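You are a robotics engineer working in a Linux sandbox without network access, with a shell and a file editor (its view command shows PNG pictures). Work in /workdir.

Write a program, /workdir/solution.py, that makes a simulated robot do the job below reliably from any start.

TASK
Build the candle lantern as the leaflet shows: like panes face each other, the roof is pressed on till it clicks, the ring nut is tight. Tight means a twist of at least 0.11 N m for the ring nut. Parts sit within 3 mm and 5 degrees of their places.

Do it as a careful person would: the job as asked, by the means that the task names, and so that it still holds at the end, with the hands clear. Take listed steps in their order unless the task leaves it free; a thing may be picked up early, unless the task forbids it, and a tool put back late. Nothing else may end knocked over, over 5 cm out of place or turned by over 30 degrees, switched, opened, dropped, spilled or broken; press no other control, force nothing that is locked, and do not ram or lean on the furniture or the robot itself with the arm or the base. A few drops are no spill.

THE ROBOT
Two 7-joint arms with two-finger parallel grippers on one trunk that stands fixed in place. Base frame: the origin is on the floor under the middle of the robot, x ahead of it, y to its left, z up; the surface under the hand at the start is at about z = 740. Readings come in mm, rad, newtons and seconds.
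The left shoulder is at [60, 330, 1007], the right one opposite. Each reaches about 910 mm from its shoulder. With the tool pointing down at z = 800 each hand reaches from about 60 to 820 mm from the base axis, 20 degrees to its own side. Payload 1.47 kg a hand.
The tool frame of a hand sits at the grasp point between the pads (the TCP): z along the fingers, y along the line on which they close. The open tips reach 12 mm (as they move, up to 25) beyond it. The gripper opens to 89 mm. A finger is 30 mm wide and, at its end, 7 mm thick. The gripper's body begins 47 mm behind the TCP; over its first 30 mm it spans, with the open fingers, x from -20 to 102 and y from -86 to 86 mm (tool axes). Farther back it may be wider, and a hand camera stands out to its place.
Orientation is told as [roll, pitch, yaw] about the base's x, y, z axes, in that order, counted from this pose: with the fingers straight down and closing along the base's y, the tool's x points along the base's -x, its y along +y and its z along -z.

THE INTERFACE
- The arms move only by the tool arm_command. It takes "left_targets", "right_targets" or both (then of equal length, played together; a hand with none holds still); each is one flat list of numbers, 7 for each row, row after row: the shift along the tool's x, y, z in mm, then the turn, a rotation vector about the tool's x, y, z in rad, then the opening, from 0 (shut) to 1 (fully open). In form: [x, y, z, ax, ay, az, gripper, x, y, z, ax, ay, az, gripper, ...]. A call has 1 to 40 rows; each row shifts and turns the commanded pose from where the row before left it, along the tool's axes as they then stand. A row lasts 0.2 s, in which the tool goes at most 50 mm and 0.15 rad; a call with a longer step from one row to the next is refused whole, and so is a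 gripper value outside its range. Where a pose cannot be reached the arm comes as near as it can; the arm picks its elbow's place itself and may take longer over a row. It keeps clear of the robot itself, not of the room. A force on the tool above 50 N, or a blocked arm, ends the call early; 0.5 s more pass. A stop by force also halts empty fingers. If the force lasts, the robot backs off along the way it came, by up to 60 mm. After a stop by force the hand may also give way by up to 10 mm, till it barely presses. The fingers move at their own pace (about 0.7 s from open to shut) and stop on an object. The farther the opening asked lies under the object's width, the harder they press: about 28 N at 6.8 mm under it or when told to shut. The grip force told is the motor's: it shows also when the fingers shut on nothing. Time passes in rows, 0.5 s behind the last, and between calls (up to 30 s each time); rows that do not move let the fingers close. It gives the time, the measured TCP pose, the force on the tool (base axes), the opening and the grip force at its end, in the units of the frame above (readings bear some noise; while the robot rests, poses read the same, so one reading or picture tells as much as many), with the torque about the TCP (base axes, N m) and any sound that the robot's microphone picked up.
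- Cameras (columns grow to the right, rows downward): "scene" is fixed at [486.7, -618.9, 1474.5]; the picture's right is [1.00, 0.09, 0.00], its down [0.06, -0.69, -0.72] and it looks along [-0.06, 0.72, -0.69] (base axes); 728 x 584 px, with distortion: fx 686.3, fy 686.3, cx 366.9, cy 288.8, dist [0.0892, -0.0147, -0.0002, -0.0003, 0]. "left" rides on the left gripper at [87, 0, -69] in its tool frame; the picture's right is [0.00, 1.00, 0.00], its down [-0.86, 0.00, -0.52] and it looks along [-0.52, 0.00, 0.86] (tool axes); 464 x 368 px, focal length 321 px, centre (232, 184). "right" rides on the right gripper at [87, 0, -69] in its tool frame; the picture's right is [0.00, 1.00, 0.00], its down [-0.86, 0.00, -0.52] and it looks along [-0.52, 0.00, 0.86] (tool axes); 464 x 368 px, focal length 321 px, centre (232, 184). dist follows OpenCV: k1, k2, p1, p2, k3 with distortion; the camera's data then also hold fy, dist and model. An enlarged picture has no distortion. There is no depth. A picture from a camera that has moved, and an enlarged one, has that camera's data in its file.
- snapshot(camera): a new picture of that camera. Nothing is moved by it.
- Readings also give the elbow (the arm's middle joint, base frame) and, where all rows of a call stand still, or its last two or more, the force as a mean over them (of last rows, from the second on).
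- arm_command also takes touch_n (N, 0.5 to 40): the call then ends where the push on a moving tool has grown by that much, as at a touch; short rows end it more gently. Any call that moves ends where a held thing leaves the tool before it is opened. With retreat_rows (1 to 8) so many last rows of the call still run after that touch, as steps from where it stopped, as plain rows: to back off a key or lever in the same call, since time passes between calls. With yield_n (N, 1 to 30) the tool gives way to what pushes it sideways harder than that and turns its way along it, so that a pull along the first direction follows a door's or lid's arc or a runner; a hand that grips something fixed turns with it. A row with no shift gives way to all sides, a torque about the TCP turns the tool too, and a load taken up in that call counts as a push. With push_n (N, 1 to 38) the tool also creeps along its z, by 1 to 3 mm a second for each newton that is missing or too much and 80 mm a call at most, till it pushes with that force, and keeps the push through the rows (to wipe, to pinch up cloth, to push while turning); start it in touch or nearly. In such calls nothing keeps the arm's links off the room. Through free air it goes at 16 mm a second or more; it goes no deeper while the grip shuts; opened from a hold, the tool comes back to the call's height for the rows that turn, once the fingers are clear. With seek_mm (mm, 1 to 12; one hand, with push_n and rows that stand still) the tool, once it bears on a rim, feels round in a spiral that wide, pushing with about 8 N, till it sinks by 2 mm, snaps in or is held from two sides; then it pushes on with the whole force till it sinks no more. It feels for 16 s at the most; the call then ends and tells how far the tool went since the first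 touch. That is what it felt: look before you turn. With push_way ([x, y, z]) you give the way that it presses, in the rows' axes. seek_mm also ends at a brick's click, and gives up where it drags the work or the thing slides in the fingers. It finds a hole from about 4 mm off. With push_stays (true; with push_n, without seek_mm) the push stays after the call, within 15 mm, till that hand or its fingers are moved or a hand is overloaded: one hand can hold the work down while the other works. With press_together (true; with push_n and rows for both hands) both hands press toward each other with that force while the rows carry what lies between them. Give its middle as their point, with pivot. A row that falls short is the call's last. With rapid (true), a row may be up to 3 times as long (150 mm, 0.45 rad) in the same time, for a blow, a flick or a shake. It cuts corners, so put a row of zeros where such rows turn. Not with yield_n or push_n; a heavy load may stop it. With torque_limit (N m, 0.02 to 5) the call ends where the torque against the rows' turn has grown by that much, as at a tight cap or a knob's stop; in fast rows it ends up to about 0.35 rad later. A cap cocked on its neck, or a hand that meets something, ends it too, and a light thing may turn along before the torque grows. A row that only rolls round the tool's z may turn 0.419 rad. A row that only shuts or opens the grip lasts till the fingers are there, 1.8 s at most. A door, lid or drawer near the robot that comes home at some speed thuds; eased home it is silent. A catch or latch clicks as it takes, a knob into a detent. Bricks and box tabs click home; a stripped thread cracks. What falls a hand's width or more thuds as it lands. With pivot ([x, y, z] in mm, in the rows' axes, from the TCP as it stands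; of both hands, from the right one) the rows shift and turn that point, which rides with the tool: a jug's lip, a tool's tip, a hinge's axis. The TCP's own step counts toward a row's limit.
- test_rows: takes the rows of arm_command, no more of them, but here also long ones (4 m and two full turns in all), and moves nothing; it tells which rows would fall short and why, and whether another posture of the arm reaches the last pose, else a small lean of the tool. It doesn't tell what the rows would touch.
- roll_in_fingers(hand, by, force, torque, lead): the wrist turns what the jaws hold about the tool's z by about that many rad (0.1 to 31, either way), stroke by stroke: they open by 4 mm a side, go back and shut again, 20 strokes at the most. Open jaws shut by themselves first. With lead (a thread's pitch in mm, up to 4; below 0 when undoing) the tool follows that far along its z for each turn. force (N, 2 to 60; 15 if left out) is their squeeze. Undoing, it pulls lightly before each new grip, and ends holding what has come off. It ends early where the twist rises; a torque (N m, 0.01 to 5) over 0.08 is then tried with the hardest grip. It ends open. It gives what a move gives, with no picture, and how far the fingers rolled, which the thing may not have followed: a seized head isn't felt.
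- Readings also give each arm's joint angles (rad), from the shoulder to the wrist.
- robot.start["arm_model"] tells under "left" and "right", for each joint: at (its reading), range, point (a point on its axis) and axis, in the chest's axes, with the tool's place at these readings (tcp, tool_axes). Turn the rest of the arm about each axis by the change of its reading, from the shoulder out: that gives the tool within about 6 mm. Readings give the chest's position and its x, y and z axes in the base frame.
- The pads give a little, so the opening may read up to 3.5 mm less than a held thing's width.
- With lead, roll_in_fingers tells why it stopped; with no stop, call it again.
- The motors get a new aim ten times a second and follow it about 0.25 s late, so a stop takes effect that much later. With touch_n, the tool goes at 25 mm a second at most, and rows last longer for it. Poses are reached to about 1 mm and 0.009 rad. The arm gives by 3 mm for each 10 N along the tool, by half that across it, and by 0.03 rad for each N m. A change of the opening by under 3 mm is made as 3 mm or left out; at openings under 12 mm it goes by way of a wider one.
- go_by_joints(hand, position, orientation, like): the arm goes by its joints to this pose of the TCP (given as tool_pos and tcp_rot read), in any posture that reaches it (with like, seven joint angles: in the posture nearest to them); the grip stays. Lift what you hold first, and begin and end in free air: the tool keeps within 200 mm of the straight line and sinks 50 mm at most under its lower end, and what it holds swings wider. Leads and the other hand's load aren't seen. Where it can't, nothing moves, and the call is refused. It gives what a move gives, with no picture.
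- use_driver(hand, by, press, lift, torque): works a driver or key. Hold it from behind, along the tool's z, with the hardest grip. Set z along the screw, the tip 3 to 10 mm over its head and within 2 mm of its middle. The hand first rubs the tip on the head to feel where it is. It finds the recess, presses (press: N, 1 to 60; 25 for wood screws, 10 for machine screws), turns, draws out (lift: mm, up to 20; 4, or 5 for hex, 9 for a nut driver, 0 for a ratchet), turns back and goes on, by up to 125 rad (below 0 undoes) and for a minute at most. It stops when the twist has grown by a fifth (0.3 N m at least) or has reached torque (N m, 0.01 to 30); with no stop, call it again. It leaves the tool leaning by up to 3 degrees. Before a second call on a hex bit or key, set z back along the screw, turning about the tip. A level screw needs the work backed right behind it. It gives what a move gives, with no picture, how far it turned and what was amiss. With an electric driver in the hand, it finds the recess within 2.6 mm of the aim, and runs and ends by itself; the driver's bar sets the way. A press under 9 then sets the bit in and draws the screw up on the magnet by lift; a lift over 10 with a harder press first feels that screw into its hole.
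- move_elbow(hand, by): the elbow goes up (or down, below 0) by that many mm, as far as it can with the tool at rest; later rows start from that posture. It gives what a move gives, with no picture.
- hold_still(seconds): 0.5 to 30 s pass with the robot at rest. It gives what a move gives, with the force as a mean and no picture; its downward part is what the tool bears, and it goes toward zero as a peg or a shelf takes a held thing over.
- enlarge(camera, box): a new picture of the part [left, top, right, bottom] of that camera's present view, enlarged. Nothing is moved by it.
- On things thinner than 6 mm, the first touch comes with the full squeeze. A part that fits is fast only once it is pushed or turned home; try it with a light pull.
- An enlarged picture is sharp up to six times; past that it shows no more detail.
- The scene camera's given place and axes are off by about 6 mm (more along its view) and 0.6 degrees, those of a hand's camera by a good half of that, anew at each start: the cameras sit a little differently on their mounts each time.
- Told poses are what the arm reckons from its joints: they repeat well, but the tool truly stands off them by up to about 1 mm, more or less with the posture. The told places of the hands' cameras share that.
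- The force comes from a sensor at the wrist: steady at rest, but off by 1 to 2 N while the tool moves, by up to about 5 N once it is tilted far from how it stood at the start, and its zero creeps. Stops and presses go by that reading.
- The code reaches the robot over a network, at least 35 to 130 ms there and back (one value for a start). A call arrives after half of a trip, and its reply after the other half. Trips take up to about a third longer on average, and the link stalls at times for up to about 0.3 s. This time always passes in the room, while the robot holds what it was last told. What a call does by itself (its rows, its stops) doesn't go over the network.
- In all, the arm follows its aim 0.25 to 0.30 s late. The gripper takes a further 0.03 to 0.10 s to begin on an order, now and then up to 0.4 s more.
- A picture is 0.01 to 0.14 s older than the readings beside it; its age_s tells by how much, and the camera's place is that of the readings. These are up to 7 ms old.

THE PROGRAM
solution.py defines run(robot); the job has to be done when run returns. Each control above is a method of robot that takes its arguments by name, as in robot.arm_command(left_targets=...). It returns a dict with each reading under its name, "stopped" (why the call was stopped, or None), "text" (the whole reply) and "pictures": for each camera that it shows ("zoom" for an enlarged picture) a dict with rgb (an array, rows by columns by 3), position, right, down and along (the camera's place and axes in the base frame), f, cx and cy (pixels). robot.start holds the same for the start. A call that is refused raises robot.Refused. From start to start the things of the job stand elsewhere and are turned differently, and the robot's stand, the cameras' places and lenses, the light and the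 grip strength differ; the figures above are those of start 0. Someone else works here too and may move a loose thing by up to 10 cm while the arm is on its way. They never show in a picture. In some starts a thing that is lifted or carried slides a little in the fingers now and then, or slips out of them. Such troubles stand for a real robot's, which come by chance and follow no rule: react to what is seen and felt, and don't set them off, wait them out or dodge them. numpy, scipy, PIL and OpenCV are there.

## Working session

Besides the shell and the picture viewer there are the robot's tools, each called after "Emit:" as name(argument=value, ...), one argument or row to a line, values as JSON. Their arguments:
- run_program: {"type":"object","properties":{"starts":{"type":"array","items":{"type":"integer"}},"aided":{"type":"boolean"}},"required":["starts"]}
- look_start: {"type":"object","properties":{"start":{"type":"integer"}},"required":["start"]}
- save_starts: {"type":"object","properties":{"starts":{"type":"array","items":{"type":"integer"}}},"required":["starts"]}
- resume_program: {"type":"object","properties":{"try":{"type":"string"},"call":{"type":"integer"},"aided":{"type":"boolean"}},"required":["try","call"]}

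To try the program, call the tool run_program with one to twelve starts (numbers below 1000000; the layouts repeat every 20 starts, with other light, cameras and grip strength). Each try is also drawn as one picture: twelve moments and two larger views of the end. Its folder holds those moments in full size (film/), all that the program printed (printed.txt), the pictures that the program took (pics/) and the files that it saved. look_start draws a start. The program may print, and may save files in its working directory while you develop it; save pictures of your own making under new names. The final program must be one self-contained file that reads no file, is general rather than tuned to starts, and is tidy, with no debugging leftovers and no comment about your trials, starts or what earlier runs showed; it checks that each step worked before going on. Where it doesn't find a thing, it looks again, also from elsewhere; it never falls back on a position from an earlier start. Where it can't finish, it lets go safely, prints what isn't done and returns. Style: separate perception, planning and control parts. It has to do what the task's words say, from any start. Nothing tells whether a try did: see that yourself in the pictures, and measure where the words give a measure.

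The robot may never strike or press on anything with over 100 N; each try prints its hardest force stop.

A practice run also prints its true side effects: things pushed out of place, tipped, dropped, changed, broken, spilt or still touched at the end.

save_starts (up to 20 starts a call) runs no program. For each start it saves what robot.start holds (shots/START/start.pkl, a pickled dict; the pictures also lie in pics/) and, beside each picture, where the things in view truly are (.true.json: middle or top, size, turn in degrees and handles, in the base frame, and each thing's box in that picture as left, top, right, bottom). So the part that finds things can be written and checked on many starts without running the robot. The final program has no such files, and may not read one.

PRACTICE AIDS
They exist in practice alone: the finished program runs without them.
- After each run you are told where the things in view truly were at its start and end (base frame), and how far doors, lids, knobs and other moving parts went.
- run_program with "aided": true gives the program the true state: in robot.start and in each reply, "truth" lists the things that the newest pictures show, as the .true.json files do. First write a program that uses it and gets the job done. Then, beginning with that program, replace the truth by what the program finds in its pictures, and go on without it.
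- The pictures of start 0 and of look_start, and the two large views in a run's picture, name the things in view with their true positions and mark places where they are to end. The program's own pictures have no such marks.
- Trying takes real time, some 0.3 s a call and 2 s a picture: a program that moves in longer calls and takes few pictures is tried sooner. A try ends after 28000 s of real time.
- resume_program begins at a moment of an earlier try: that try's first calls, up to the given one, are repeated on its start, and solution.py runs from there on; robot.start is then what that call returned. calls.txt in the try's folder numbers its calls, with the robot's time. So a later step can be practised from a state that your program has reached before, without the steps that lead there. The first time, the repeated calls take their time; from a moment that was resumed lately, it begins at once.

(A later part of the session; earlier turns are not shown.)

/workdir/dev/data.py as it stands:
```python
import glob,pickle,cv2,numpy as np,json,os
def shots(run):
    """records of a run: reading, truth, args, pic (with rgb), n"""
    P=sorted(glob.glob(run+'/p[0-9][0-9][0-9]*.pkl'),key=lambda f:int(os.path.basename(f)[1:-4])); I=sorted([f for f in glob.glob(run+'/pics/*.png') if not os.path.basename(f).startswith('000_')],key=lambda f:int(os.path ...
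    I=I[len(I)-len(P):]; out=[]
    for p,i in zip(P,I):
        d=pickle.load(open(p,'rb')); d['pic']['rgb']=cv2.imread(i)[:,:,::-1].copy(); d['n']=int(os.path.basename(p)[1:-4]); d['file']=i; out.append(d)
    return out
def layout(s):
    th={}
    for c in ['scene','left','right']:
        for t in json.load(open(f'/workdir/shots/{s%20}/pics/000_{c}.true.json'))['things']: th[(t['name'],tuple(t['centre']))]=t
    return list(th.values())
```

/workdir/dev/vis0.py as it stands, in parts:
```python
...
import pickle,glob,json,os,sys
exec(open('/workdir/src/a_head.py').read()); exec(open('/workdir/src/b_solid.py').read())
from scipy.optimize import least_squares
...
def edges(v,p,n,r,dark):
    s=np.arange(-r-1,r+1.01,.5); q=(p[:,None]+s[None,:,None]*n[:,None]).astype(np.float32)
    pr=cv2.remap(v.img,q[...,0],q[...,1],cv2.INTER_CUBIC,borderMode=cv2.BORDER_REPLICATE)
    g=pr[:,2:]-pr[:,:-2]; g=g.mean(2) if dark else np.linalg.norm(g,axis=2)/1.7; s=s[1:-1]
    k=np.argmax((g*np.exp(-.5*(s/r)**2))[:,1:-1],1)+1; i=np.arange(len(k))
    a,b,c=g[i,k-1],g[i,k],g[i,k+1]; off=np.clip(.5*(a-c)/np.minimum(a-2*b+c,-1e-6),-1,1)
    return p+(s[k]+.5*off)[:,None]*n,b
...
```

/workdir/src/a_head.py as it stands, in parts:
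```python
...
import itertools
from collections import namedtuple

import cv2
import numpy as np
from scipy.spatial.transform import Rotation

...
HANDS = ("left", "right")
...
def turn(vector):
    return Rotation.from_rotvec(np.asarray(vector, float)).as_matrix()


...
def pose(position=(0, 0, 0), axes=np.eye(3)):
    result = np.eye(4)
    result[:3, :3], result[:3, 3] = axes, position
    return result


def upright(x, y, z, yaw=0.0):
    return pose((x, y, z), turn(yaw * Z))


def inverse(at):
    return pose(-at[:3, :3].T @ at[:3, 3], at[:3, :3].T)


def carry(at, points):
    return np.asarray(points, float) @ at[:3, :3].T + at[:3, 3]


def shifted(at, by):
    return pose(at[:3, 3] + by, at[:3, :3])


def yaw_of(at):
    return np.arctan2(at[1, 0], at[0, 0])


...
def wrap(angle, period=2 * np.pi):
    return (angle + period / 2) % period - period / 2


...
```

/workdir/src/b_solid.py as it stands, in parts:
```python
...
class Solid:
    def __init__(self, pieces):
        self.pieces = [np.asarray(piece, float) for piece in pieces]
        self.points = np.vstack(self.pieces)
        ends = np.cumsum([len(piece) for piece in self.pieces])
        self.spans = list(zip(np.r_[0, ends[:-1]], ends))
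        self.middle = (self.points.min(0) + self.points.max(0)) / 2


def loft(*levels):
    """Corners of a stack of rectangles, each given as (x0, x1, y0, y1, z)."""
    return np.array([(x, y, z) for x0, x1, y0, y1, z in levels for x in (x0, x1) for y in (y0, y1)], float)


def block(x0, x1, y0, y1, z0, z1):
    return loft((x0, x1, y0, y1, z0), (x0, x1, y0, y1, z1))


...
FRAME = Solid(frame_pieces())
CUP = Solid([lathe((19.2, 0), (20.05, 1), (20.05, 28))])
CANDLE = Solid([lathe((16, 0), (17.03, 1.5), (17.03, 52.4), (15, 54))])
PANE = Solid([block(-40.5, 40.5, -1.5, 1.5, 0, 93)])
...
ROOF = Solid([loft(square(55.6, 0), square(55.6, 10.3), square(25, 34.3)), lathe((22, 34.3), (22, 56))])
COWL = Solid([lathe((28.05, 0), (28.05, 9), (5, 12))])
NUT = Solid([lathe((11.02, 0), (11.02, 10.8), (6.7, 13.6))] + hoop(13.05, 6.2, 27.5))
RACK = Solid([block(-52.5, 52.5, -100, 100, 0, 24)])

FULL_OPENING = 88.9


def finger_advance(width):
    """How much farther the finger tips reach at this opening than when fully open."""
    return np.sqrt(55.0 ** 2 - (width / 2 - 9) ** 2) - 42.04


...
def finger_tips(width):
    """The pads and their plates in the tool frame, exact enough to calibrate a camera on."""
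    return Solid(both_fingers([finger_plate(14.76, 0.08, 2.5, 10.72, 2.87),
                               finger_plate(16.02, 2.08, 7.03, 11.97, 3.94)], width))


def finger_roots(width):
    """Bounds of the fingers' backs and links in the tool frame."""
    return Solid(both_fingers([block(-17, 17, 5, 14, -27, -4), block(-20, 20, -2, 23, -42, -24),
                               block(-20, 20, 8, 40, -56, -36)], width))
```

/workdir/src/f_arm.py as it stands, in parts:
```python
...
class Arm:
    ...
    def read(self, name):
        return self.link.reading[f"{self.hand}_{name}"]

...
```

View /workdir/view/a.png

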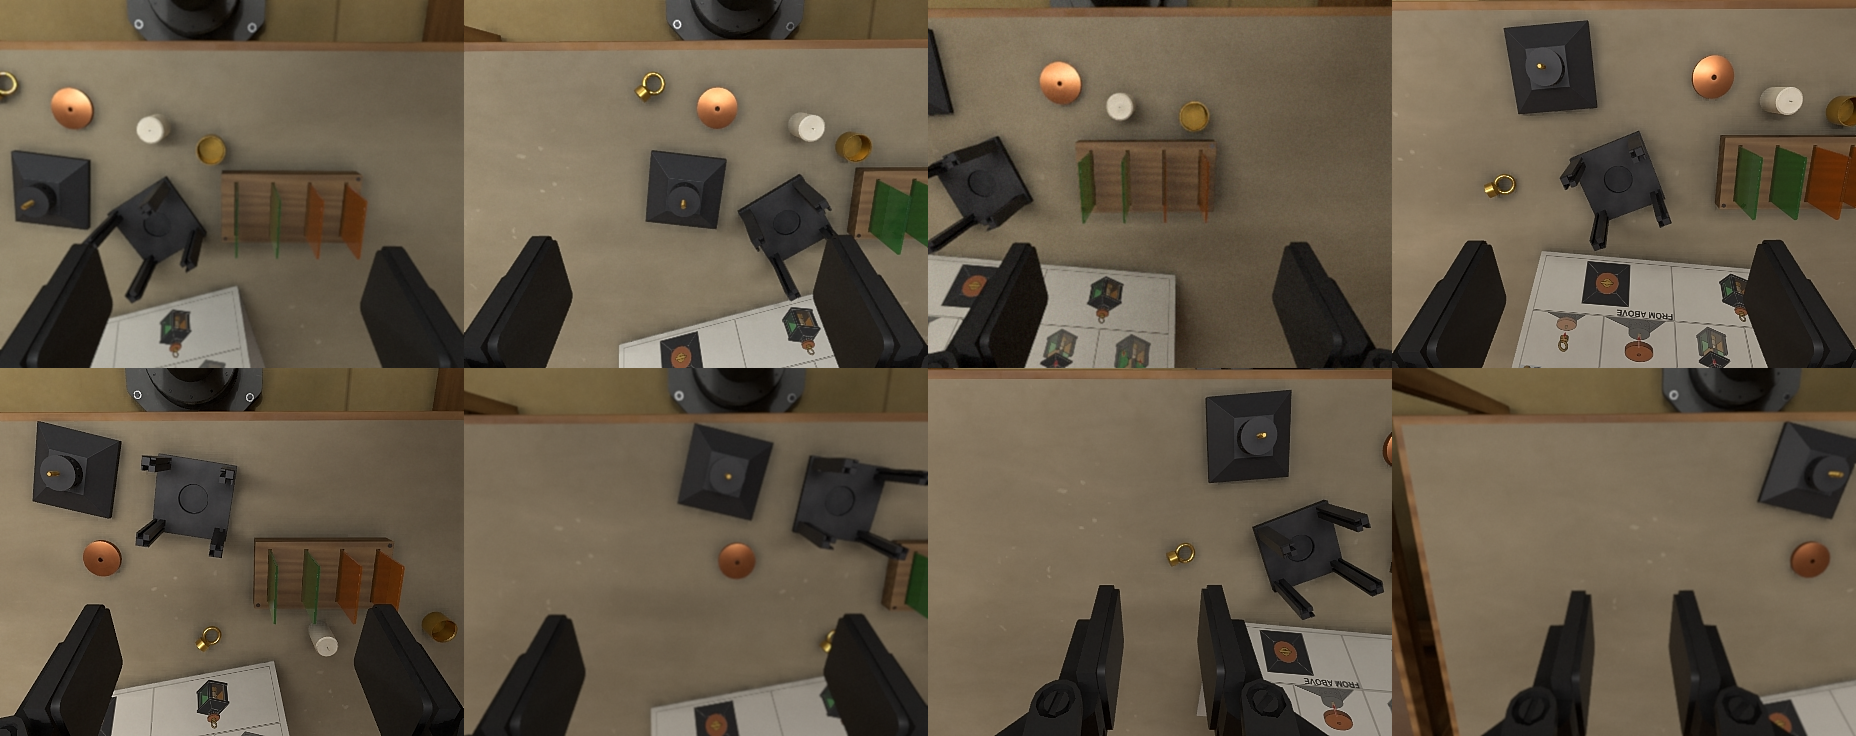

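```bash
cd /workdir && python3 - <<'EOF'
s=open('src/b_solid.py').read()
s=s.replace("""        self.middle = (self.points.min(0) + self.points.max(0)) / 2
""","""        self.middle = (self.points.min(0) + self.points.max(0)) / 2

    @cached_property
    def faces(self):
        return np.unique(ConvexHull(self.points).equations.round(4), axis=0)

    def distance(self, points):
        \"\"\"Lower bound of each point's distance from the solid's hull; negative inside.\"\"\"
        return (points @ self.faces[:, :3].T + self.faces[:, 3]).max(1)
""")
s=s.replace("""FULL_OPENING = 88.9
""","""RACK_SLOTS = (-78, -26, 26, 78)
RACK_FLOOR = 6.0

Kind = namedtuple("Kind", "name solid colour symmetry rest")
ON_FOOT = np.eye(4)
NUT_ON_SIDE = pose((0, 21.2, 13.6), turn(np.radians(105) * X))
KINDS = {kind.name: kind for kind in (
    Kind("frame", FRAME, "dark", np.pi / 2, ON_FOOT),
    Kind("roof", ROOF, "dark", np.pi / 2, ON_FOOT),
    Kind("cup", CUP, "brass", 0, ON_FOOT),
    Kind("candle", CANDLE, "pale", 0, ON_FOOT),
    Kind("cowl", COWL, "copper", 0, ON_FOOT),
    Kind("nut", NUT, "brass", 2 * np.pi, NUT_ON_SIDE),
    Kind("rack", RACK, "rack", np.pi, ON_FOOT),
    Kind("orange pane", PANE, "orange", np.pi, ON_FOOT),
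    Kind("green pane", PANE, "green", np.pi, ON_FOOT))}

TABLE = 740.0
FULL_OPENING = 88.9
""").replace("\n\nRACK_SLOTS","\nRACK_SLOTS")
open('src/b_solid.py','w').write(s)
s=open('src/a_head.py').read()
s=s.replace("from collections import namedtuple\n","from collections import namedtuple\nfrom functools import cached_property\n").replace("from scipy.spatial.transform","from scipy.spatial import ConvexHull\nfrom scipy.spatial.transform")
open('src/a_head.py','w').write(s)
EOF
cat > src/c_vision.py <<'EOF'
# ======================================================================================
# Perception: pictures, colours, and fitting a shape's outline to a picture
# ======================================================================================

CAMERA_TILT = 0.54323
CAMERA_MOUNT = pose((86.6, 0, -69.5), np.column_stack([Y, turn(-CAMERA_TILT * Y) @ -X, turn(-CAMERA_TILT * Y) @ Z]))
PICTURE_SIZE = np.array([464, 368])

Fit = namedtuple("Fit", "pose quality count")


def ramp(value, zero, one):
    return np.clip((value - zero) / (one - zero), 0, 1)


def log_colours(rgb):
    """Redness, yellowness and brightness, as log ratios that shading leaves alone."""
    log = np.log(rgb + 12.0)
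    return log[..., 0] - log[..., 1], log[..., 1] - log[..., 2], log.mean(-1)


def commonest_tint(rgb):
    """Redness and yellowness of the surface that fills most of a picture."""
    tints = np.column_stack([channel.ravel() for channel in log_colours(cv2.blur(rgb, (5, 5))[::3, ::3])[:2]])
    counts, reds, yellows = np.histogram2d(*tints.T, bins=np.arange(-0.2, 0.6, 0.01))
    counts[:, yellows[:-1] < 0.09] = 0
    red, yellow = np.unravel_index(cv2.GaussianBlur(counts, (0, 0), 1.0).argmax(), counts.shape)
    near = np.linalg.norm(tints - (reds[red], yellows[yellow]), axis=1) < 0.04
    return np.median(tints[near], axis=0)


def disc(radius):
    return cv2.getStructuringElement(cv2.MORPH_ELLIPSE, (2 * int(radius) + 1,) * 2)


def hulls(pixels, solid):
    """For each convex piece, the indices of the corners that form its outline."""
    return [start + cv2.convexHull(pixels[start:end].astype(np.float32), returnPoints=False)[:, 0]
            for start, end in solid.spans]


def paint(pixels, solid, shape):
    mask = np.zeros(shape, np.uint8)
    for hull in hulls(pixels, solid):
        cv2.fillConvexPoly(mask, np.round(np.clip(pixels[hull], -2e4, 2e4) * 16).astype(np.int32), 1, cv2.LINE_8, 4)
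    return mask


class Picture:
    """A picture with its camera's pose; `hidden` marks what the hand's own fingers cover."""

    def __init__(self, shot, tool, mount, width, tint):
        self.rgb = cv2.GaussianBlur(shot["rgb"].astype(np.float32), (0, 0), 0.8)
        self.shape = self.rgb.shape[:2]
        self.focal = shot["f"]
        self.centre = np.array([shot["cx"], shot["cy"]]) - 0.5
        self.tool, self.camera, self.width, self.tint = tool, tool @ mount, width, tint

    def project(self, points):
        seen = carry(inverse(self.camera), points)
        return self.focal * seen[:, :2] / np.maximum(seen[:, 2:], 5.0) + self.centre

    def on_level(self, pixels, z):
        pixels = np.atleast_2d(pixels)
        rays = np.column_stack([(pixels - self.centre) / self.focal, np.ones(len(pixels))]) @ self.camera[:3, :3].T
        return self.camera[:3, 3] + rays * (z - self.camera[2, 3]) / np.minimum(rays[:, 2:], -0.05)

    def scale(self, point):
        """Pixels per mm at a point."""
        return self.focal / max(carry(inverse(self.camera), point)[2], 20.0)

    def silhouette(self, solid, at):
        return paint(self.project(carry(at, solid.points)), solid, self.shape)

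    @cached_property
    def hidden(self):
        fingers = Solid(finger_tips(self.width).pieces + finger_roots(self.width).pieces)
        return cv2.dilate(self.silhouette(fingers, self.tool), disc(2 + self.focal / 250))

    @cached_property
    def colours(self):
        """Redness, yellowness and brightness, counted from the table's."""
        red, yellow, bright = log_colours(self.rgb)
        red, yellow = red - self.tint[0], yellow - self.tint[1]
        table = (np.hypot(red, yellow) < 0.05).astype(np.float32)
        usual = np.median(bright[table > 0]) if table.mean() > 0.02 else np.percentile(bright, 85)
        size = (int(self.focal / 4),) * 2
        local = (cv2.blur(table * bright, size) + 0.02 * usual) / (cv2.blur(table, size) + 0.02)
        return red, yellow, bright - local

    def likeness(self, colour):
        """For each pixel, from 0 to 1, how well it has the named colour."""
        red, yellow, bright = self.colours
        hue, strength = np.degrees(np.arctan2(yellow, red)), np.hypot(red, yellow)

        def tinted(low, high, least):
            return ramp(hue, low - 4, low + 4) * ramp(hue, high + 4, high - 4) * ramp(strength, 0.7 * least, 1.3 * least)

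        if colour == "dark":
            return np.maximum(ramp(yellow, -0.06, -0.12) * ramp(bright, -0.05, -0.25),
                              ramp(bright, -0.7, -1.0) * ramp(yellow, 0.12, 0.04))
        if colour == "pale":
            return ramp(bright - 4 * yellow, 0.15, 0.35) * ramp(bright, -0.45, -0.25) * ramp(strength, 0.3, 0.22)
        if colour == "table":
            return ramp(strength, 0.075, 0.045) * ramp(bright, -0.7, -0.5)
        return tinted(*{"brass": (61, 100, 0.27), "copper": (10, 50, 0.28), "orange": (30, 62, 0.42),
                        "green": (100, 170, 0.25), "rack": (5, 170, 0.09)}[colour])

    def contrast(self, colour):
        """A picture that is higher on things of that colour than on what lies round them."""
        if colour == "dark":
            return -self.rgb.mean(2) / 100
        red, yellow, bright = self.colours
        return {"pale": 0.5 * bright - 3 * np.abs(yellow + 0.12), "brass": yellow, "copper": red, "green": yellow - red,
                "orange": red + yellow, "rack": np.hypot(red, yellow) - 0.3 * bright}[colour].astype(np.float32)


def outline(picture, solid, at, hidden):
    """Evenly spaced points of the solid's visible outline: their place on the solid, pixel and normal."""
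    pixels = picture.project(carry(at, solid.points))
    points, normals = [], []
    for start in hulls(pixels, solid):
        end = np.roll(start, -1)
        sides = pixels[end] - pixels[start]
        lengths = np.linalg.norm(sides, axis=1) + 1e-9
        passed = np.r_[0, np.cumsum(lengths)]
        marks = np.arange(2.0, min(passed[-1], 8000), 4.0)
        side = np.searchsorted(passed, marks) - 1
        share = ((marks - passed[side]) / lengths[side])[:, None]
        points.append(solid.points[start[side]] * (1 - share) + solid.points[end[side]] * share)
        normals.append(sides[side][:, ::-1] * (1, -1) / lengths[side, None])
    points, normals = np.vstack(points), np.vstack(normals)
    spots = picture.project(carry(at, points))
    size = np.array(picture.shape[::-1])
    covered = paint(pixels, solid, picture.shape)
    keep = np.all((spots > 4) & (spots < size - 5), axis=1)
    for mask, reach in ((hidden, 0), (hidden, 3), (covered, 1.5), (covered, 4)):
        column, row = np.clip(np.round(spots + reach * normals).astype(int), 0, size - 1).T
        keep &= mask[row, column] == 0
    return points[keep], spots[keep], normals[keep]


def nearest_edges(image, spots, normals, reach):
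    """Along each normal, the offset and strength of the best edge. A grey image has to fall outward."""
    steps = np.arange(-reach - 1, reach + 1.01, 0.5)
    grid = (spots[:, None] + steps[:, None] * normals[:, None]).astype(np.float32)
    profiles = cv2.remap(image, grid[..., 0], grid[..., 1], cv2.INTER_CUBIC, borderMode=cv2.BORDER_REPLICATE)
    falls = profiles[:, :-2] - profiles[:, 2:]
    if falls.ndim == 3:
        falls = np.linalg.norm(falls, axis=2) / 170
    steps = steps[1:-1]
    best = (falls * np.exp(-0.5 * (steps / reach) ** 2))[:, 1:-1].argmax(1) + 1
    before, peak, after = (falls[np.arange(len(best)), best + k] for k in (-1, 0, 1))
    offsets = steps[best] + 0.5 * np.clip(0.5 * (before - after) / np.minimum(before - 2 * peak + after, -1e-9), -1, 1)
    return offsets, peak


def fit_outlines(sightings, at, colour, spread, reach, about=None, tolerance=0.35):
    """Moves a pose till the outline lies on the pictures' edges.

    sightings: (picture, solid, hidden mask) triples. spread: how far the pose may be off along and about
    the axes of `about`. reach: how far (mm) to search for edges. The quality is the share of the outline
    that ends within `tolerance` (mm) of an edge.
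    """
    about = pose(at[:3, 3]) if about is None else about
    relative, spread = inverse(about) @ at, np.maximum(spread, 1e-6)
    contrasts = [picture.contrast(colour) for picture, _, _ in sightings]
    change, quality, count = np.zeros(6), 0.0, 0
    reaches = [reach, reach, reach / 2, reach / 4, reach / 8, 0, 0, 0]
    for reach in reaches:
        at = about @ pose(change[:3], turn(change[3:])) @ relative
        slopes, offsets, widths, good = [], [], [], []
        for (picture, solid, hidden), contrast in zip(sightings, contrasts):
            points, spots, normals = outline(picture, solid, at, hidden)
            if len(points) == 0:
                continue
            scale = picture.scale(carry(at, points.mean(0)))
            search = max(reach * scale, 2.5)
            offset, strength = nearest_edges(contrast if reach or colour == "dark" else picture.rgb, spots, normals, search)
            points = carry(at, points)
            seen = carry(inverse(picture.camera), points)
            pull = np.column_stack([normals, -np.sum(normals * seen[:, :2], 1) / seen[:, 2]]) * picture.focal / seen[:, 2:]
            pull = pull @ picture.camera[:3, :3].T @ about[:3, :3]
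            arms = carry(inverse(about), points) - change[:3]
            sharp = strength > 0.012
            slopes.append(np.hstack([pull, np.cross(arms, pull)])[sharp])
            offsets.append(offset[sharp])
            widths.append(np.full(sharp.sum(), search / 4))
            good.append(sharp & (np.abs(offset) < np.clip(tolerance * scale, 0.8, 1.8)))
        if sum(map(len, offsets)) < 8:
            return Fit(at, 0.0, 0)
        slopes, offsets, widths, good = map(np.concatenate, (slopes, offsets, widths, good))
        step = np.zeros(6)
        for _ in range(6):
            weights = 1 / (1 + ((offsets - slopes @ step) / widths) ** 2) / (2 * widths) ** 2
            step = np.linalg.solve(slopes.T @ (slopes * weights[:, None]) + np.diag(spread ** -2.0),
                                   slopes.T @ (weights * offsets) - change / spread ** 2)
        change, quality, count = change + step, good.mean(), len(good)
    return Fit(about @ pose(change[:3], turn(change[3:])) @ relative, quality, count)


def calibrate(shots):
    """Finds where a hand's camera really sits from (picture data, opening) pairs that show its fingers."""
    mount, widths, quality = CAMERA_MOUNT, [width for _, width in shots], 0.0

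    def sighting(shot, width):
        picture = Picture(shot, np.eye(4), mount, width, None)
        return picture, finger_tips(width), picture.silhouette(finger_roots(width), np.eye(4))

    for reach in (7.0, 2.5, 0.6, 0.6):
        sightings = [sighting(shot, width) for (shot, _), width in zip(shots, widths)]
        spread = (3, 3, 3, 0.006, 0.006, 0.006)
        fit = fit_outlines(sightings, np.eye(4), "dark", spread, reach, about=mount, tolerance=0.1)
        mount, quality = inverse(fit.pose) @ mount, fit.quality
        if reach < 3:
            for told in {width for _, width in shots}:
                same = [k for k, (_, width) in enumerate(shots) if width == told]
                correction = opening_error([sighting(shots[k][0], widths[k]) for k in same])
                for k in same:
                    widths[k] = min(widths[k] + correction, told + 0.8)
    return Fit(mount, quality, fit.count)


def opening_error(sightings):
    """By how much the fingers stand wider than their pictures were drawn."""
    slopes, offsets = [], []
    for picture, tips, hidden in sightings:
        points, spots, normals = outline(picture, tips, np.eye(4), hidden)
        if len(points):
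            advance = (finger_advance(picture.width + 0.1) - finger_advance(picture.width)) / 0.1
            wider = points + np.outer(np.sign(points[:, 1]) / 2, Y) + advance * Z
            slopes.append(np.sum((picture.project(wider) - spots) * normals, 1))
            offsets.append(nearest_edges(picture.contrast("dark"), spots, normals, 3.0)[0])
    slopes, offsets = np.concatenate(slopes), np.concatenate(offsets)
    telling = np.abs(slopes) > 1.0
    return float(np.median(offsets[telling] / slopes[telling])) if telling.any() else 0.0


# ======================================================================================
# Perception: finding things on the table
# ======================================================================================

def blobs(mask, least):
    """Masks of the connected patches of at least that many pixels, largest first."""
    _, labels, stats, _ = cv2.connectedComponentsWithStats(mask.astype(np.uint8))
    areas = stats[:, cv2.CC_STAT_AREA]
    return [labels == k for k in np.argsort(-areas) if k and areas[k] >= least]


def pixels_of(mask):
    return np.argwhere(mask)[:, ::-1]


def filled(mask):
    result = np.zeros(mask.shape, np.uint8)
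    if mask.any():
        cv2.fillConvexPoly(result, cv2.convexHull(pixels_of(mask).astype(np.int32)), 1)
    return result


def table_patches(picture):
    table = cv2.morphologyEx((picture.likeness("table") > 0.5).astype(np.uint8), cv2.MORPH_OPEN, disc(3))
    return blobs(table & (1 - picture.hidden), 2500)


def paper_patches(picture):
    """Pale patches too large to be the candle."""
    pale = cv2.morphologyEx((picture.likeness("pale") > 0.6).astype(np.uint8), cv2.MORPH_OPEN, disc(1))
    pale = cv2.morphologyEx(pale, cv2.MORPH_CLOSE, disc(2)) & (1 - picture.hidden)
    return [patch for patch in blobs(pale, 400)
            if np.ptp(picture.on_level(pixels_of(patch), TABLE + 54), axis=0).max() > 95]


def search_area(picture):
    """The part of a picture that shows the table top, without the leaflet's drawings."""
    area = filled(np.any(table_patches(picture) or [np.zeros(picture.shape, bool)], axis=0))
    for patch in paper_patches(picture):
        area &= 1 - filled(patch)
    return area


def agreement(picture, likeness, solid, at):
    """How well colour fills the silhouette and stops at its rim, and which share of it is in view."""
    inside = picture.silhouette(solid, at)
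    if inside.sum() < 20:
        return 0.0, 0.0
    pixels = picture.project(carry(at, solid.points))
    whole = cv2.contourArea(cv2.convexHull(pixels.astype(np.float32)))
    rim = cv2.dilate(inside, disc(max(2, 5 * picture.scale(at[:3, 3])))) & (1 - inside) & (1 - picture.hidden)
    seen = inside & (1 - picture.hidden)
    if seen.sum() < 20 or rim.sum() < 10:
        return 0.0, 0.0
    share = seen.sum() / inside.sum() * min(1.0, filled(inside).sum() / whole)
    return likeness[seen > 0].mean() - likeness[rim > 0].mean(), share


def slide_into_place(picture, likeness, solid, at, reach):
    """Slides a silhouette over the picture by up to `reach` mm; gives the best score and its pose."""
    middle = carry(at, solid.middle)
    scale = picture.scale(middle)
    rim, reach = int(max(2, 5 * scale)), int(reach * scale) + 1
    pixels = picture.project(carry(at, solid.points))
    corner = np.floor(pixels.min(0)).astype(int) - rim - 1
    size = np.ceil(pixels.max(0)).astype(int) - corner + rim + 2
    if size.max() > 900:
        return -1.0, at
    inside = paint(pixels - corner, solid, tuple(size[::-1])).astype(np.float32)
    around = cv2.dilate(inside, disc(rim)) - inside
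    vote = ((2 * likeness - 1) * (1 - picture.hidden)).astype(np.float32)
    window = cv2.warpAffine(vote, np.c_[np.eye(2), reach - corner], tuple(map(int, size + 2 * reach)))
    scores = cv2.matchTemplate(window, inside / inside.sum() - around / around.sum(), cv2.TM_CCORR) / 2
    _, best, _, spot = cv2.minMaxLoc(scores)
    target = picture.on_level(picture.project([middle]) + np.array(spot) - reach, middle[2])[0]
    return best, shifted(at, target - middle)


def search(pictures, solid, colour, rest, symmetry, areas):
    """The poses on the table in which a shape best explains the pictures, as (score, pose), best first."""
    likenesses = [picture.likeness(colour) for picture in pictures]
    yaws = np.arange(0, symmetry, np.radians(10)) if symmetry else [0.0]
    middle = carry(rest, solid.middle)
    size = np.ptp(solid.points, axis=0)
    found = []
    for picture, likeness, area in zip(pictures, likenesses, areas):
        least = 0.12 * np.prod(np.sort(size)[1:]) * picture.scale(picture.on_level(picture.centre, TABLE)[0]) ** 2
        for patch in blobs((likeness > 0.5) & (area > 0) & (picture.hidden == 0), least)[:6]:
            x, y, _ = picture.on_level(pixels_of(patch).mean(0), TABLE + middle[2])[0]
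            reach = 0.3 * size.max() + 0.3 * np.ptp(picture.on_level(pixels_of(patch), TABLE + middle[2]), axis=0).max()
            starts = [upright(x, y, TABLE, yaw) @ pose((-middle[0], -middle[1], 0)) @ rest for yaw in yaws]
            slid = sorted((slide_into_place(picture, likeness, solid, at, reach) for at in starts), key=lambda s: -s[0])
            for _, at in slid[:3]:
                spot = pose(carry(at, solid.middle))
                at = max((slide_into_place(picture, likeness, solid, spot @ pose(axes=turn(yaw * Z)) @ inverse(spot) @ at, 8)
                          for yaw in ((-0.06, 0, 0.06) if symmetry else (0,))), key=lambda s: s[0])[1]
                scores, shares = np.transpose([agreement(*view, solid, at) for view in zip(pictures, likenesses)])
                if shares.max() > 0.45:
                    found.append((np.average(scores, weights=shares ** 3) * min(1.0, 0.6 + shares.sum() / 2), at))
    return sorted(found, key=lambda s: -s[0])


def find_leaflet(pictures):
    """The leaning board as (solid, pose), from its lower edge; what is not seen of its width is added on both sides."""
    points = [picture.on_level(pixels_of(patch), TABLE)[:, :2] for picture in pictures for patch in paper_patches(picture)]
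    if not points:
        return None
    corners = cv2.approxPolyDP(cv2.convexHull(np.vstack(points).astype(np.float32)), 8.0, True)[:, 0].astype(float)
    sides = np.roll(corners, -1, axis=0) - corners
    front = np.argmax(-sides[:, 1])
    half = max(215.0, 425.0 - np.linalg.norm(sides[front]) / 2)
    board = Solid([loft((-half, half, 0, 193, 0), (-half, half, 131, 137, 266))])
    return board, upright(*(corners[front] + sides[front] / 2), TABLE, np.arctan2(sides[front, 1], sides[front, 0]))


def panes_in_rack(pictures, rack):
    """(colour, pose) for each slot of the rack that holds a pane."""
    slots = [rack @ pose((0, y, RACK_FLOOR)) for y in RACK_SLOTS]
    votes, weights = np.zeros((len(slots), 2)), np.zeros(len(slots))
    upper = Solid([block(-36, 36, -1.5, 1.5, 25, 90)])
    for picture in pictures:
        likenesses = [picture.likeness(colour) for colour in ("orange", "green")]
        covers = [picture.silhouette(PANE, slot) for slot in slots]
        for k, slot in enumerate(slots):
            others = np.any(covers[:k] + covers[k + 1:], axis=0)
            own = (picture.silhouette(upper, slot) > 0) & ~others & (picture.hidden == 0)
            votes[k] += [likeness[own].sum() for likeness in likenesses]
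            weights[k] += own.sum()
    return [(("orange", "green")[vote.argmax()], slot) for vote, weight, slot in zip(votes, weights, slots)
            if vote.max() > 0.3 * weight > 0]


EOF
cat > dev/off.py <<'EOF'
import sys,time
for f in ('a_head','b_solid','c_vision'): exec(open(f'/workdir/src/{f}.py').read())
exec(open('/workdir/dev/data.py').read())
np.set_printoptions(precision=2,suppress=True,linewidth=200)
def toolof(d):
    h=d['args']['camera']; p=d['pic']; u,_,vt=np.linalg.svd(np.column_stack([p['right'],p['down'],p['along']]))
    return pose(d['reading'][h+'_tool_pos'],u@vt@CAMERA_MOUNT[:3,:3].T)
def wof(d): return d['reading'][d['args']['camera']+'_grip_width']
def sheet(ims,cols,f):
    h=max(i.shape[0] for i in ims); w=max(i.shape[1] for i in ims); W=np.zeros((h*((len(ims)+cols-1)//cols),w*cols,3),np.uint8)
    for k,i in enumerate(ims): W[h*(k//cols):h*(k//cols)+i.shape[0],w*(k%cols):w*(k%cols)+i.shape[1]]=i
    cv2.imwrite(f,W[:,:,::-1])
def draw(p,items,hidden=None,scale=1,gamma=.75):
    im=cv2.resize((255*(p.rgb/255)**gamma).astype(np.uint8),None,fx=scale,fy=scale,interpolation=cv2.INTER_CUBIC)
    for so,at in items:
        for q in (outline(p,so,at,p.hidden if hidden is None else hidden)[1]+.5)*scale-.5: cv2.circle(im,(int(q[0]*16),int(q[1]*16)),12,(0,255,255),-1,cv2.LINE_AA,4)
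    return im
EOF
cat > dev/t1.py <<'EOF'
exec(open('/workdir/dev/off.py').read())
N={'frame':'lantern frame','roof':'lantern roof','cup':'votive cup','candle':'votive candle','cowl':'copper cowl','nut':'ring nut'}
for s in range(10):
    R=shots(f'runs/005_start{s}'); L=layout(s); P=[]; t=time.time(); line=f'{s}'
    for h in HANDS:
        Zs=[d for d in R if d['args']['camera']==h and 'box' in d['args']]; S=[d for d in R if d['args']['camera']==h and 'box' not in d['args']]
        c=calibrate([(d['pic'],wof(d)) for d in Zs]); tint=np.mean([commonest_tint(d['pic']['rgb']) for d in S],0)
        line+=f" {h[0]} q{c.quality:.2f} {(inverse(CAMERA_MOUNT)@c.pose)[:3,3]} tint{tint}{commonest_tint(Zs[2]['pic']['rgb'])-tint}"
        P+=[Picture(d['pic'],toolof(d),c.pose,wof(d),tint) for d in S]
    print(line); line='   '
    A=[search_area(p) for p in P]
    for n in list(N)+['rack']:
        k=KINDS[n]; F=search(P,k.solid,k.colour,k.rest,k.symmetry,A)
        tr=[x for x in L if x['name']==N[n]][0] if n!='rack' else dict(centre=np.mean([t['centre'] for t in L if 'pane' in t['name']],0),yaw=0)
        if not F: line+=f' {n} NONE'; continue
        e=lambda at:np.linalg.norm(carry(at,k.solid.middle)[:2]-tr['centre'][:2])
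        other=max([f[0] for f in F if e(f[1])>25] or [0])
        line+=f" {n} {F[0][0]:.2f}/{other:.2f} e{e(F[0][1]):.1f}"+(f" y{np.degrees(wrap(yaw_of(F[0][1])-np.radians(tr['yaw']),k.symmetry)):.0f}" if k.symmetry else '')
    lf=find_leaflet(P)
    print(line,[c[0] for c,_ in panes_in_rack(P,F[0][1])],None if lf is None else (carry(lf[1],(0,96,0))[:2],round(np.degrees(yaw_of(lf[1]))),round(lf[0].points[:,0].max())),[(x['centre'][:2],x['yaw']) for x in L if x['name']=='leaflet'],f'{time.time()-t:.1f}s')
EOF
python3 dev/t1.py | sed 's/np.float64//g;s/array//g'
```

```text
0 l q0.91 [-1.3   0.52  4.77] tint[0.09 0.19][0.01 0.01] r q0.93 [1.4  3.16 1.8 ] tint[0.09 0.18][0.   0.01]
    frame 0.87/0.70 e0.6 y0 roof 0.89/0.78 e1.9 y0 cup 0.84/0.34 e1.4 candle 0.69/0.31 e1.5 cowl 0.70/0.27 e1.1 nut 0.64/0.34 e0.7 y-1 rack 0.77/0.50 e1.2 y0 ['g', 'g', 'o', 'o'] (([ 707.02, -100.47]), -43, 283) [([771.0, -38.0], -73.0)] 2.3s
1 l q0.90 [-0.72 -0.02 -7.51] tint[0.12 0.21][0.01 0.01] r q1.00 [-0.07  1.08  0.16] tint[0.11 0.19][0.   0.01]
    frame 0.88/0.78 e0.5 y-2 roof 0.93/0.77 e1.5 y-1 cup 0.84/0.35 e1.3 candle 0.70/0.19 e1.9 cowl 0.65/0.06 e2.7 nut 0.67/0.33 e1.6 y-0 rack 0.83/0.17 e1.2 y0 ['g', 'g', 'o', 'o'] (([674.99, -63.86]), -96, 215) [([673.0, -64.0], -96.0)] 2.0s
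2 l q0.94 [0.26 0.89 6.08] tint[0.11 0.2 ][0.01 0.01] r q0.91 [-0.32 -1.19  1.74] tint[0.12 0.19][-0.01  0.01]
    frame 0.83/0.69 e1.3 y2 roof 0.90/0.77 e0.6 y1 cup 0.80/0.27 e2.2 candle 0.69/0.47 e2.7 cowl 0.85/0.10 e2.3 nut 0.61/0.48 e2.2 y0 rack 0.80/0.47 e1.4 y0 ['g', 'g', 'o', 'o'] (([289.57,  -1.06]), -90, 215) [] 2.0s
3 l q0.94 [0.44 2.86 5.04] tint[0.14 0.21][0.01 0.  ] r q0.97 [ 2.44  4.15 -1.96] tint[0.12 0.2 ][-0.    0.01]
    frame 0.84/0.73 e0.4 y-1 roof 0.91/0.75 e1.0 y1 cup 0.78/0.27 e1.7 candle 0.65/-0.08 e1.5 cowl 0.88/0.25 e1.1 nut 0.53/0.51 e1.4 y3 rack 0.74/0.57 e2.0 y0 ['g', 'g', 'o', 'o'] (([290.99,  67.15]), -90, 215) [] 2.1s
4 l q0.97 [ 3.25  2.39 -8.43] tint[0.09 0.18][0.01 0.01] r q0.94 [-2.    2.37 -0.01] tint[0.13 0.21][-0.01  0.01]
    frame 0.88/0.78 e2.0 y1 roof 0.91/0.77 e2.5 y0 cup 0.84/0.27 e0.9 candle 0.73/0.17 e1.8 cowl 0.86/0.08 e2.8 nut 0.53/0.47 e1.6 y-1 rack 0.77/0.43 e1.2 y0 ['g', 'g', 'o', 'o'] (([678.72,  69.4 ]), -110, 253) [] 2.2s
5 l q0.98 [-2.22  2.22 -3.02] tint[0.11 0.2 ][0.01 0.01] r q0.89 [-2.65 -0.08 -0.09] tint[0.11 0.19][-0.01  0.01]
    frame 0.87/0.79 e2.0 y-1 roof 0.91/0.69 e2.2 y-0 cup 0.84/0.35 e0.8 candle 0.71/0.19 e0.8 cowl 0.85/0.11 e3.0 nut 0.66/0.49 e1.8 y-4 rack 0.78/0.33 e1.5 y0 ['g', 'g', 'o', 'o'] (([353.14, -30.78]), -129, 308) [] 2.1s
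6 l q0.93 [0.1  1.55 2.17] tint[0.14 0.23][0.01 0.01] r q0.97 [-1.31  2.03 -0.8 ] tint[0.1 0.2][-0.    0.01]
    frame 0.85/0.71 e1.1 y-0 roof 0.89/0.75 e1.8 y1 cup 0.84/0.35 e0.7 candle 0.80/0.10 e1.4 cowl 0.80/0.07 e0.5 nut 0.63/0.33 e0.9 y-1 rack 0.78/0.38 e1.8 y0 ['g', 'g', 'o', 'o'] (([704.81,  35.52]), -113, 259) [([730.0, 1.0], -102.0)] 2.2s
7 l q0.96 [ 0.78  1.14 -4.29] tint[0.1  0.17][0.01 0.01] r q0.93 [0.58 0.89 1.04] tint[0.14 0.23][-0.    0.01]
    frame 0.84/0.69 e1.7 y-2 roof 0.88/0.74 e2.3 y1 cup 0.82/0.34 e1.5 candle 0.79/0.00 e3.7 cowl 0.80/0.14 e2.6 nut 0.63/0.35 e2.7 y-2 rack 0.76/0.38 e1.8 y0 ['g', 'g', 'o', 'o'] (([719.03,  91.84]), -109, 255) [([757.0, 65.0], -96.0)] 2.3s
8 l q1.00 [ 1.9   1.25 -1.35] tint[0.12 0.2 ][0.01 0.01] r q0.93 [ 0.95  0.58 -1.06] tint[0.16 0.24][-0.01  0.  ]
    frame 0.85/0.62 e1.8 y1 roof 0.86/0.77 e2.4 y0 cup 0.84/0.19 e2.6 candle 0.72/0.13 e3.5 cowl 0.75/0.01 e2.1 nut 0.42/0.42 e1.8 y1 rack 0.82/0.24 e2.3 y0 ['g', 'g', 'o', 'o'] (([287.7 ,  -1.23]), -90, 215) [([807.0, 30.0], -91.0)] 2.1s
9 l q1.00 [4.29 0.69 0.23] tint[0.13 0.21][0.01 0.01] r q0.90 [-1.48  1.7  -5.16] tint[0.15 0.26][-0.01  0.  ]
    frame 0.85/0.67 e2.4 y-1 roof 0.87/0.74 e4.1 y-1 cup 0.80/0.21 e1.8 candle 0.77/0.20 e0.6 cowl 0.69/0.08 e2.4 nut 0.54/0.47 e3.4 y-5 rack 0.75/0.49 e1.7 y0 ['g', 'g', 'o', 'o'] (([281.86,   1.24]), -90, 215) [] 1.9s
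```

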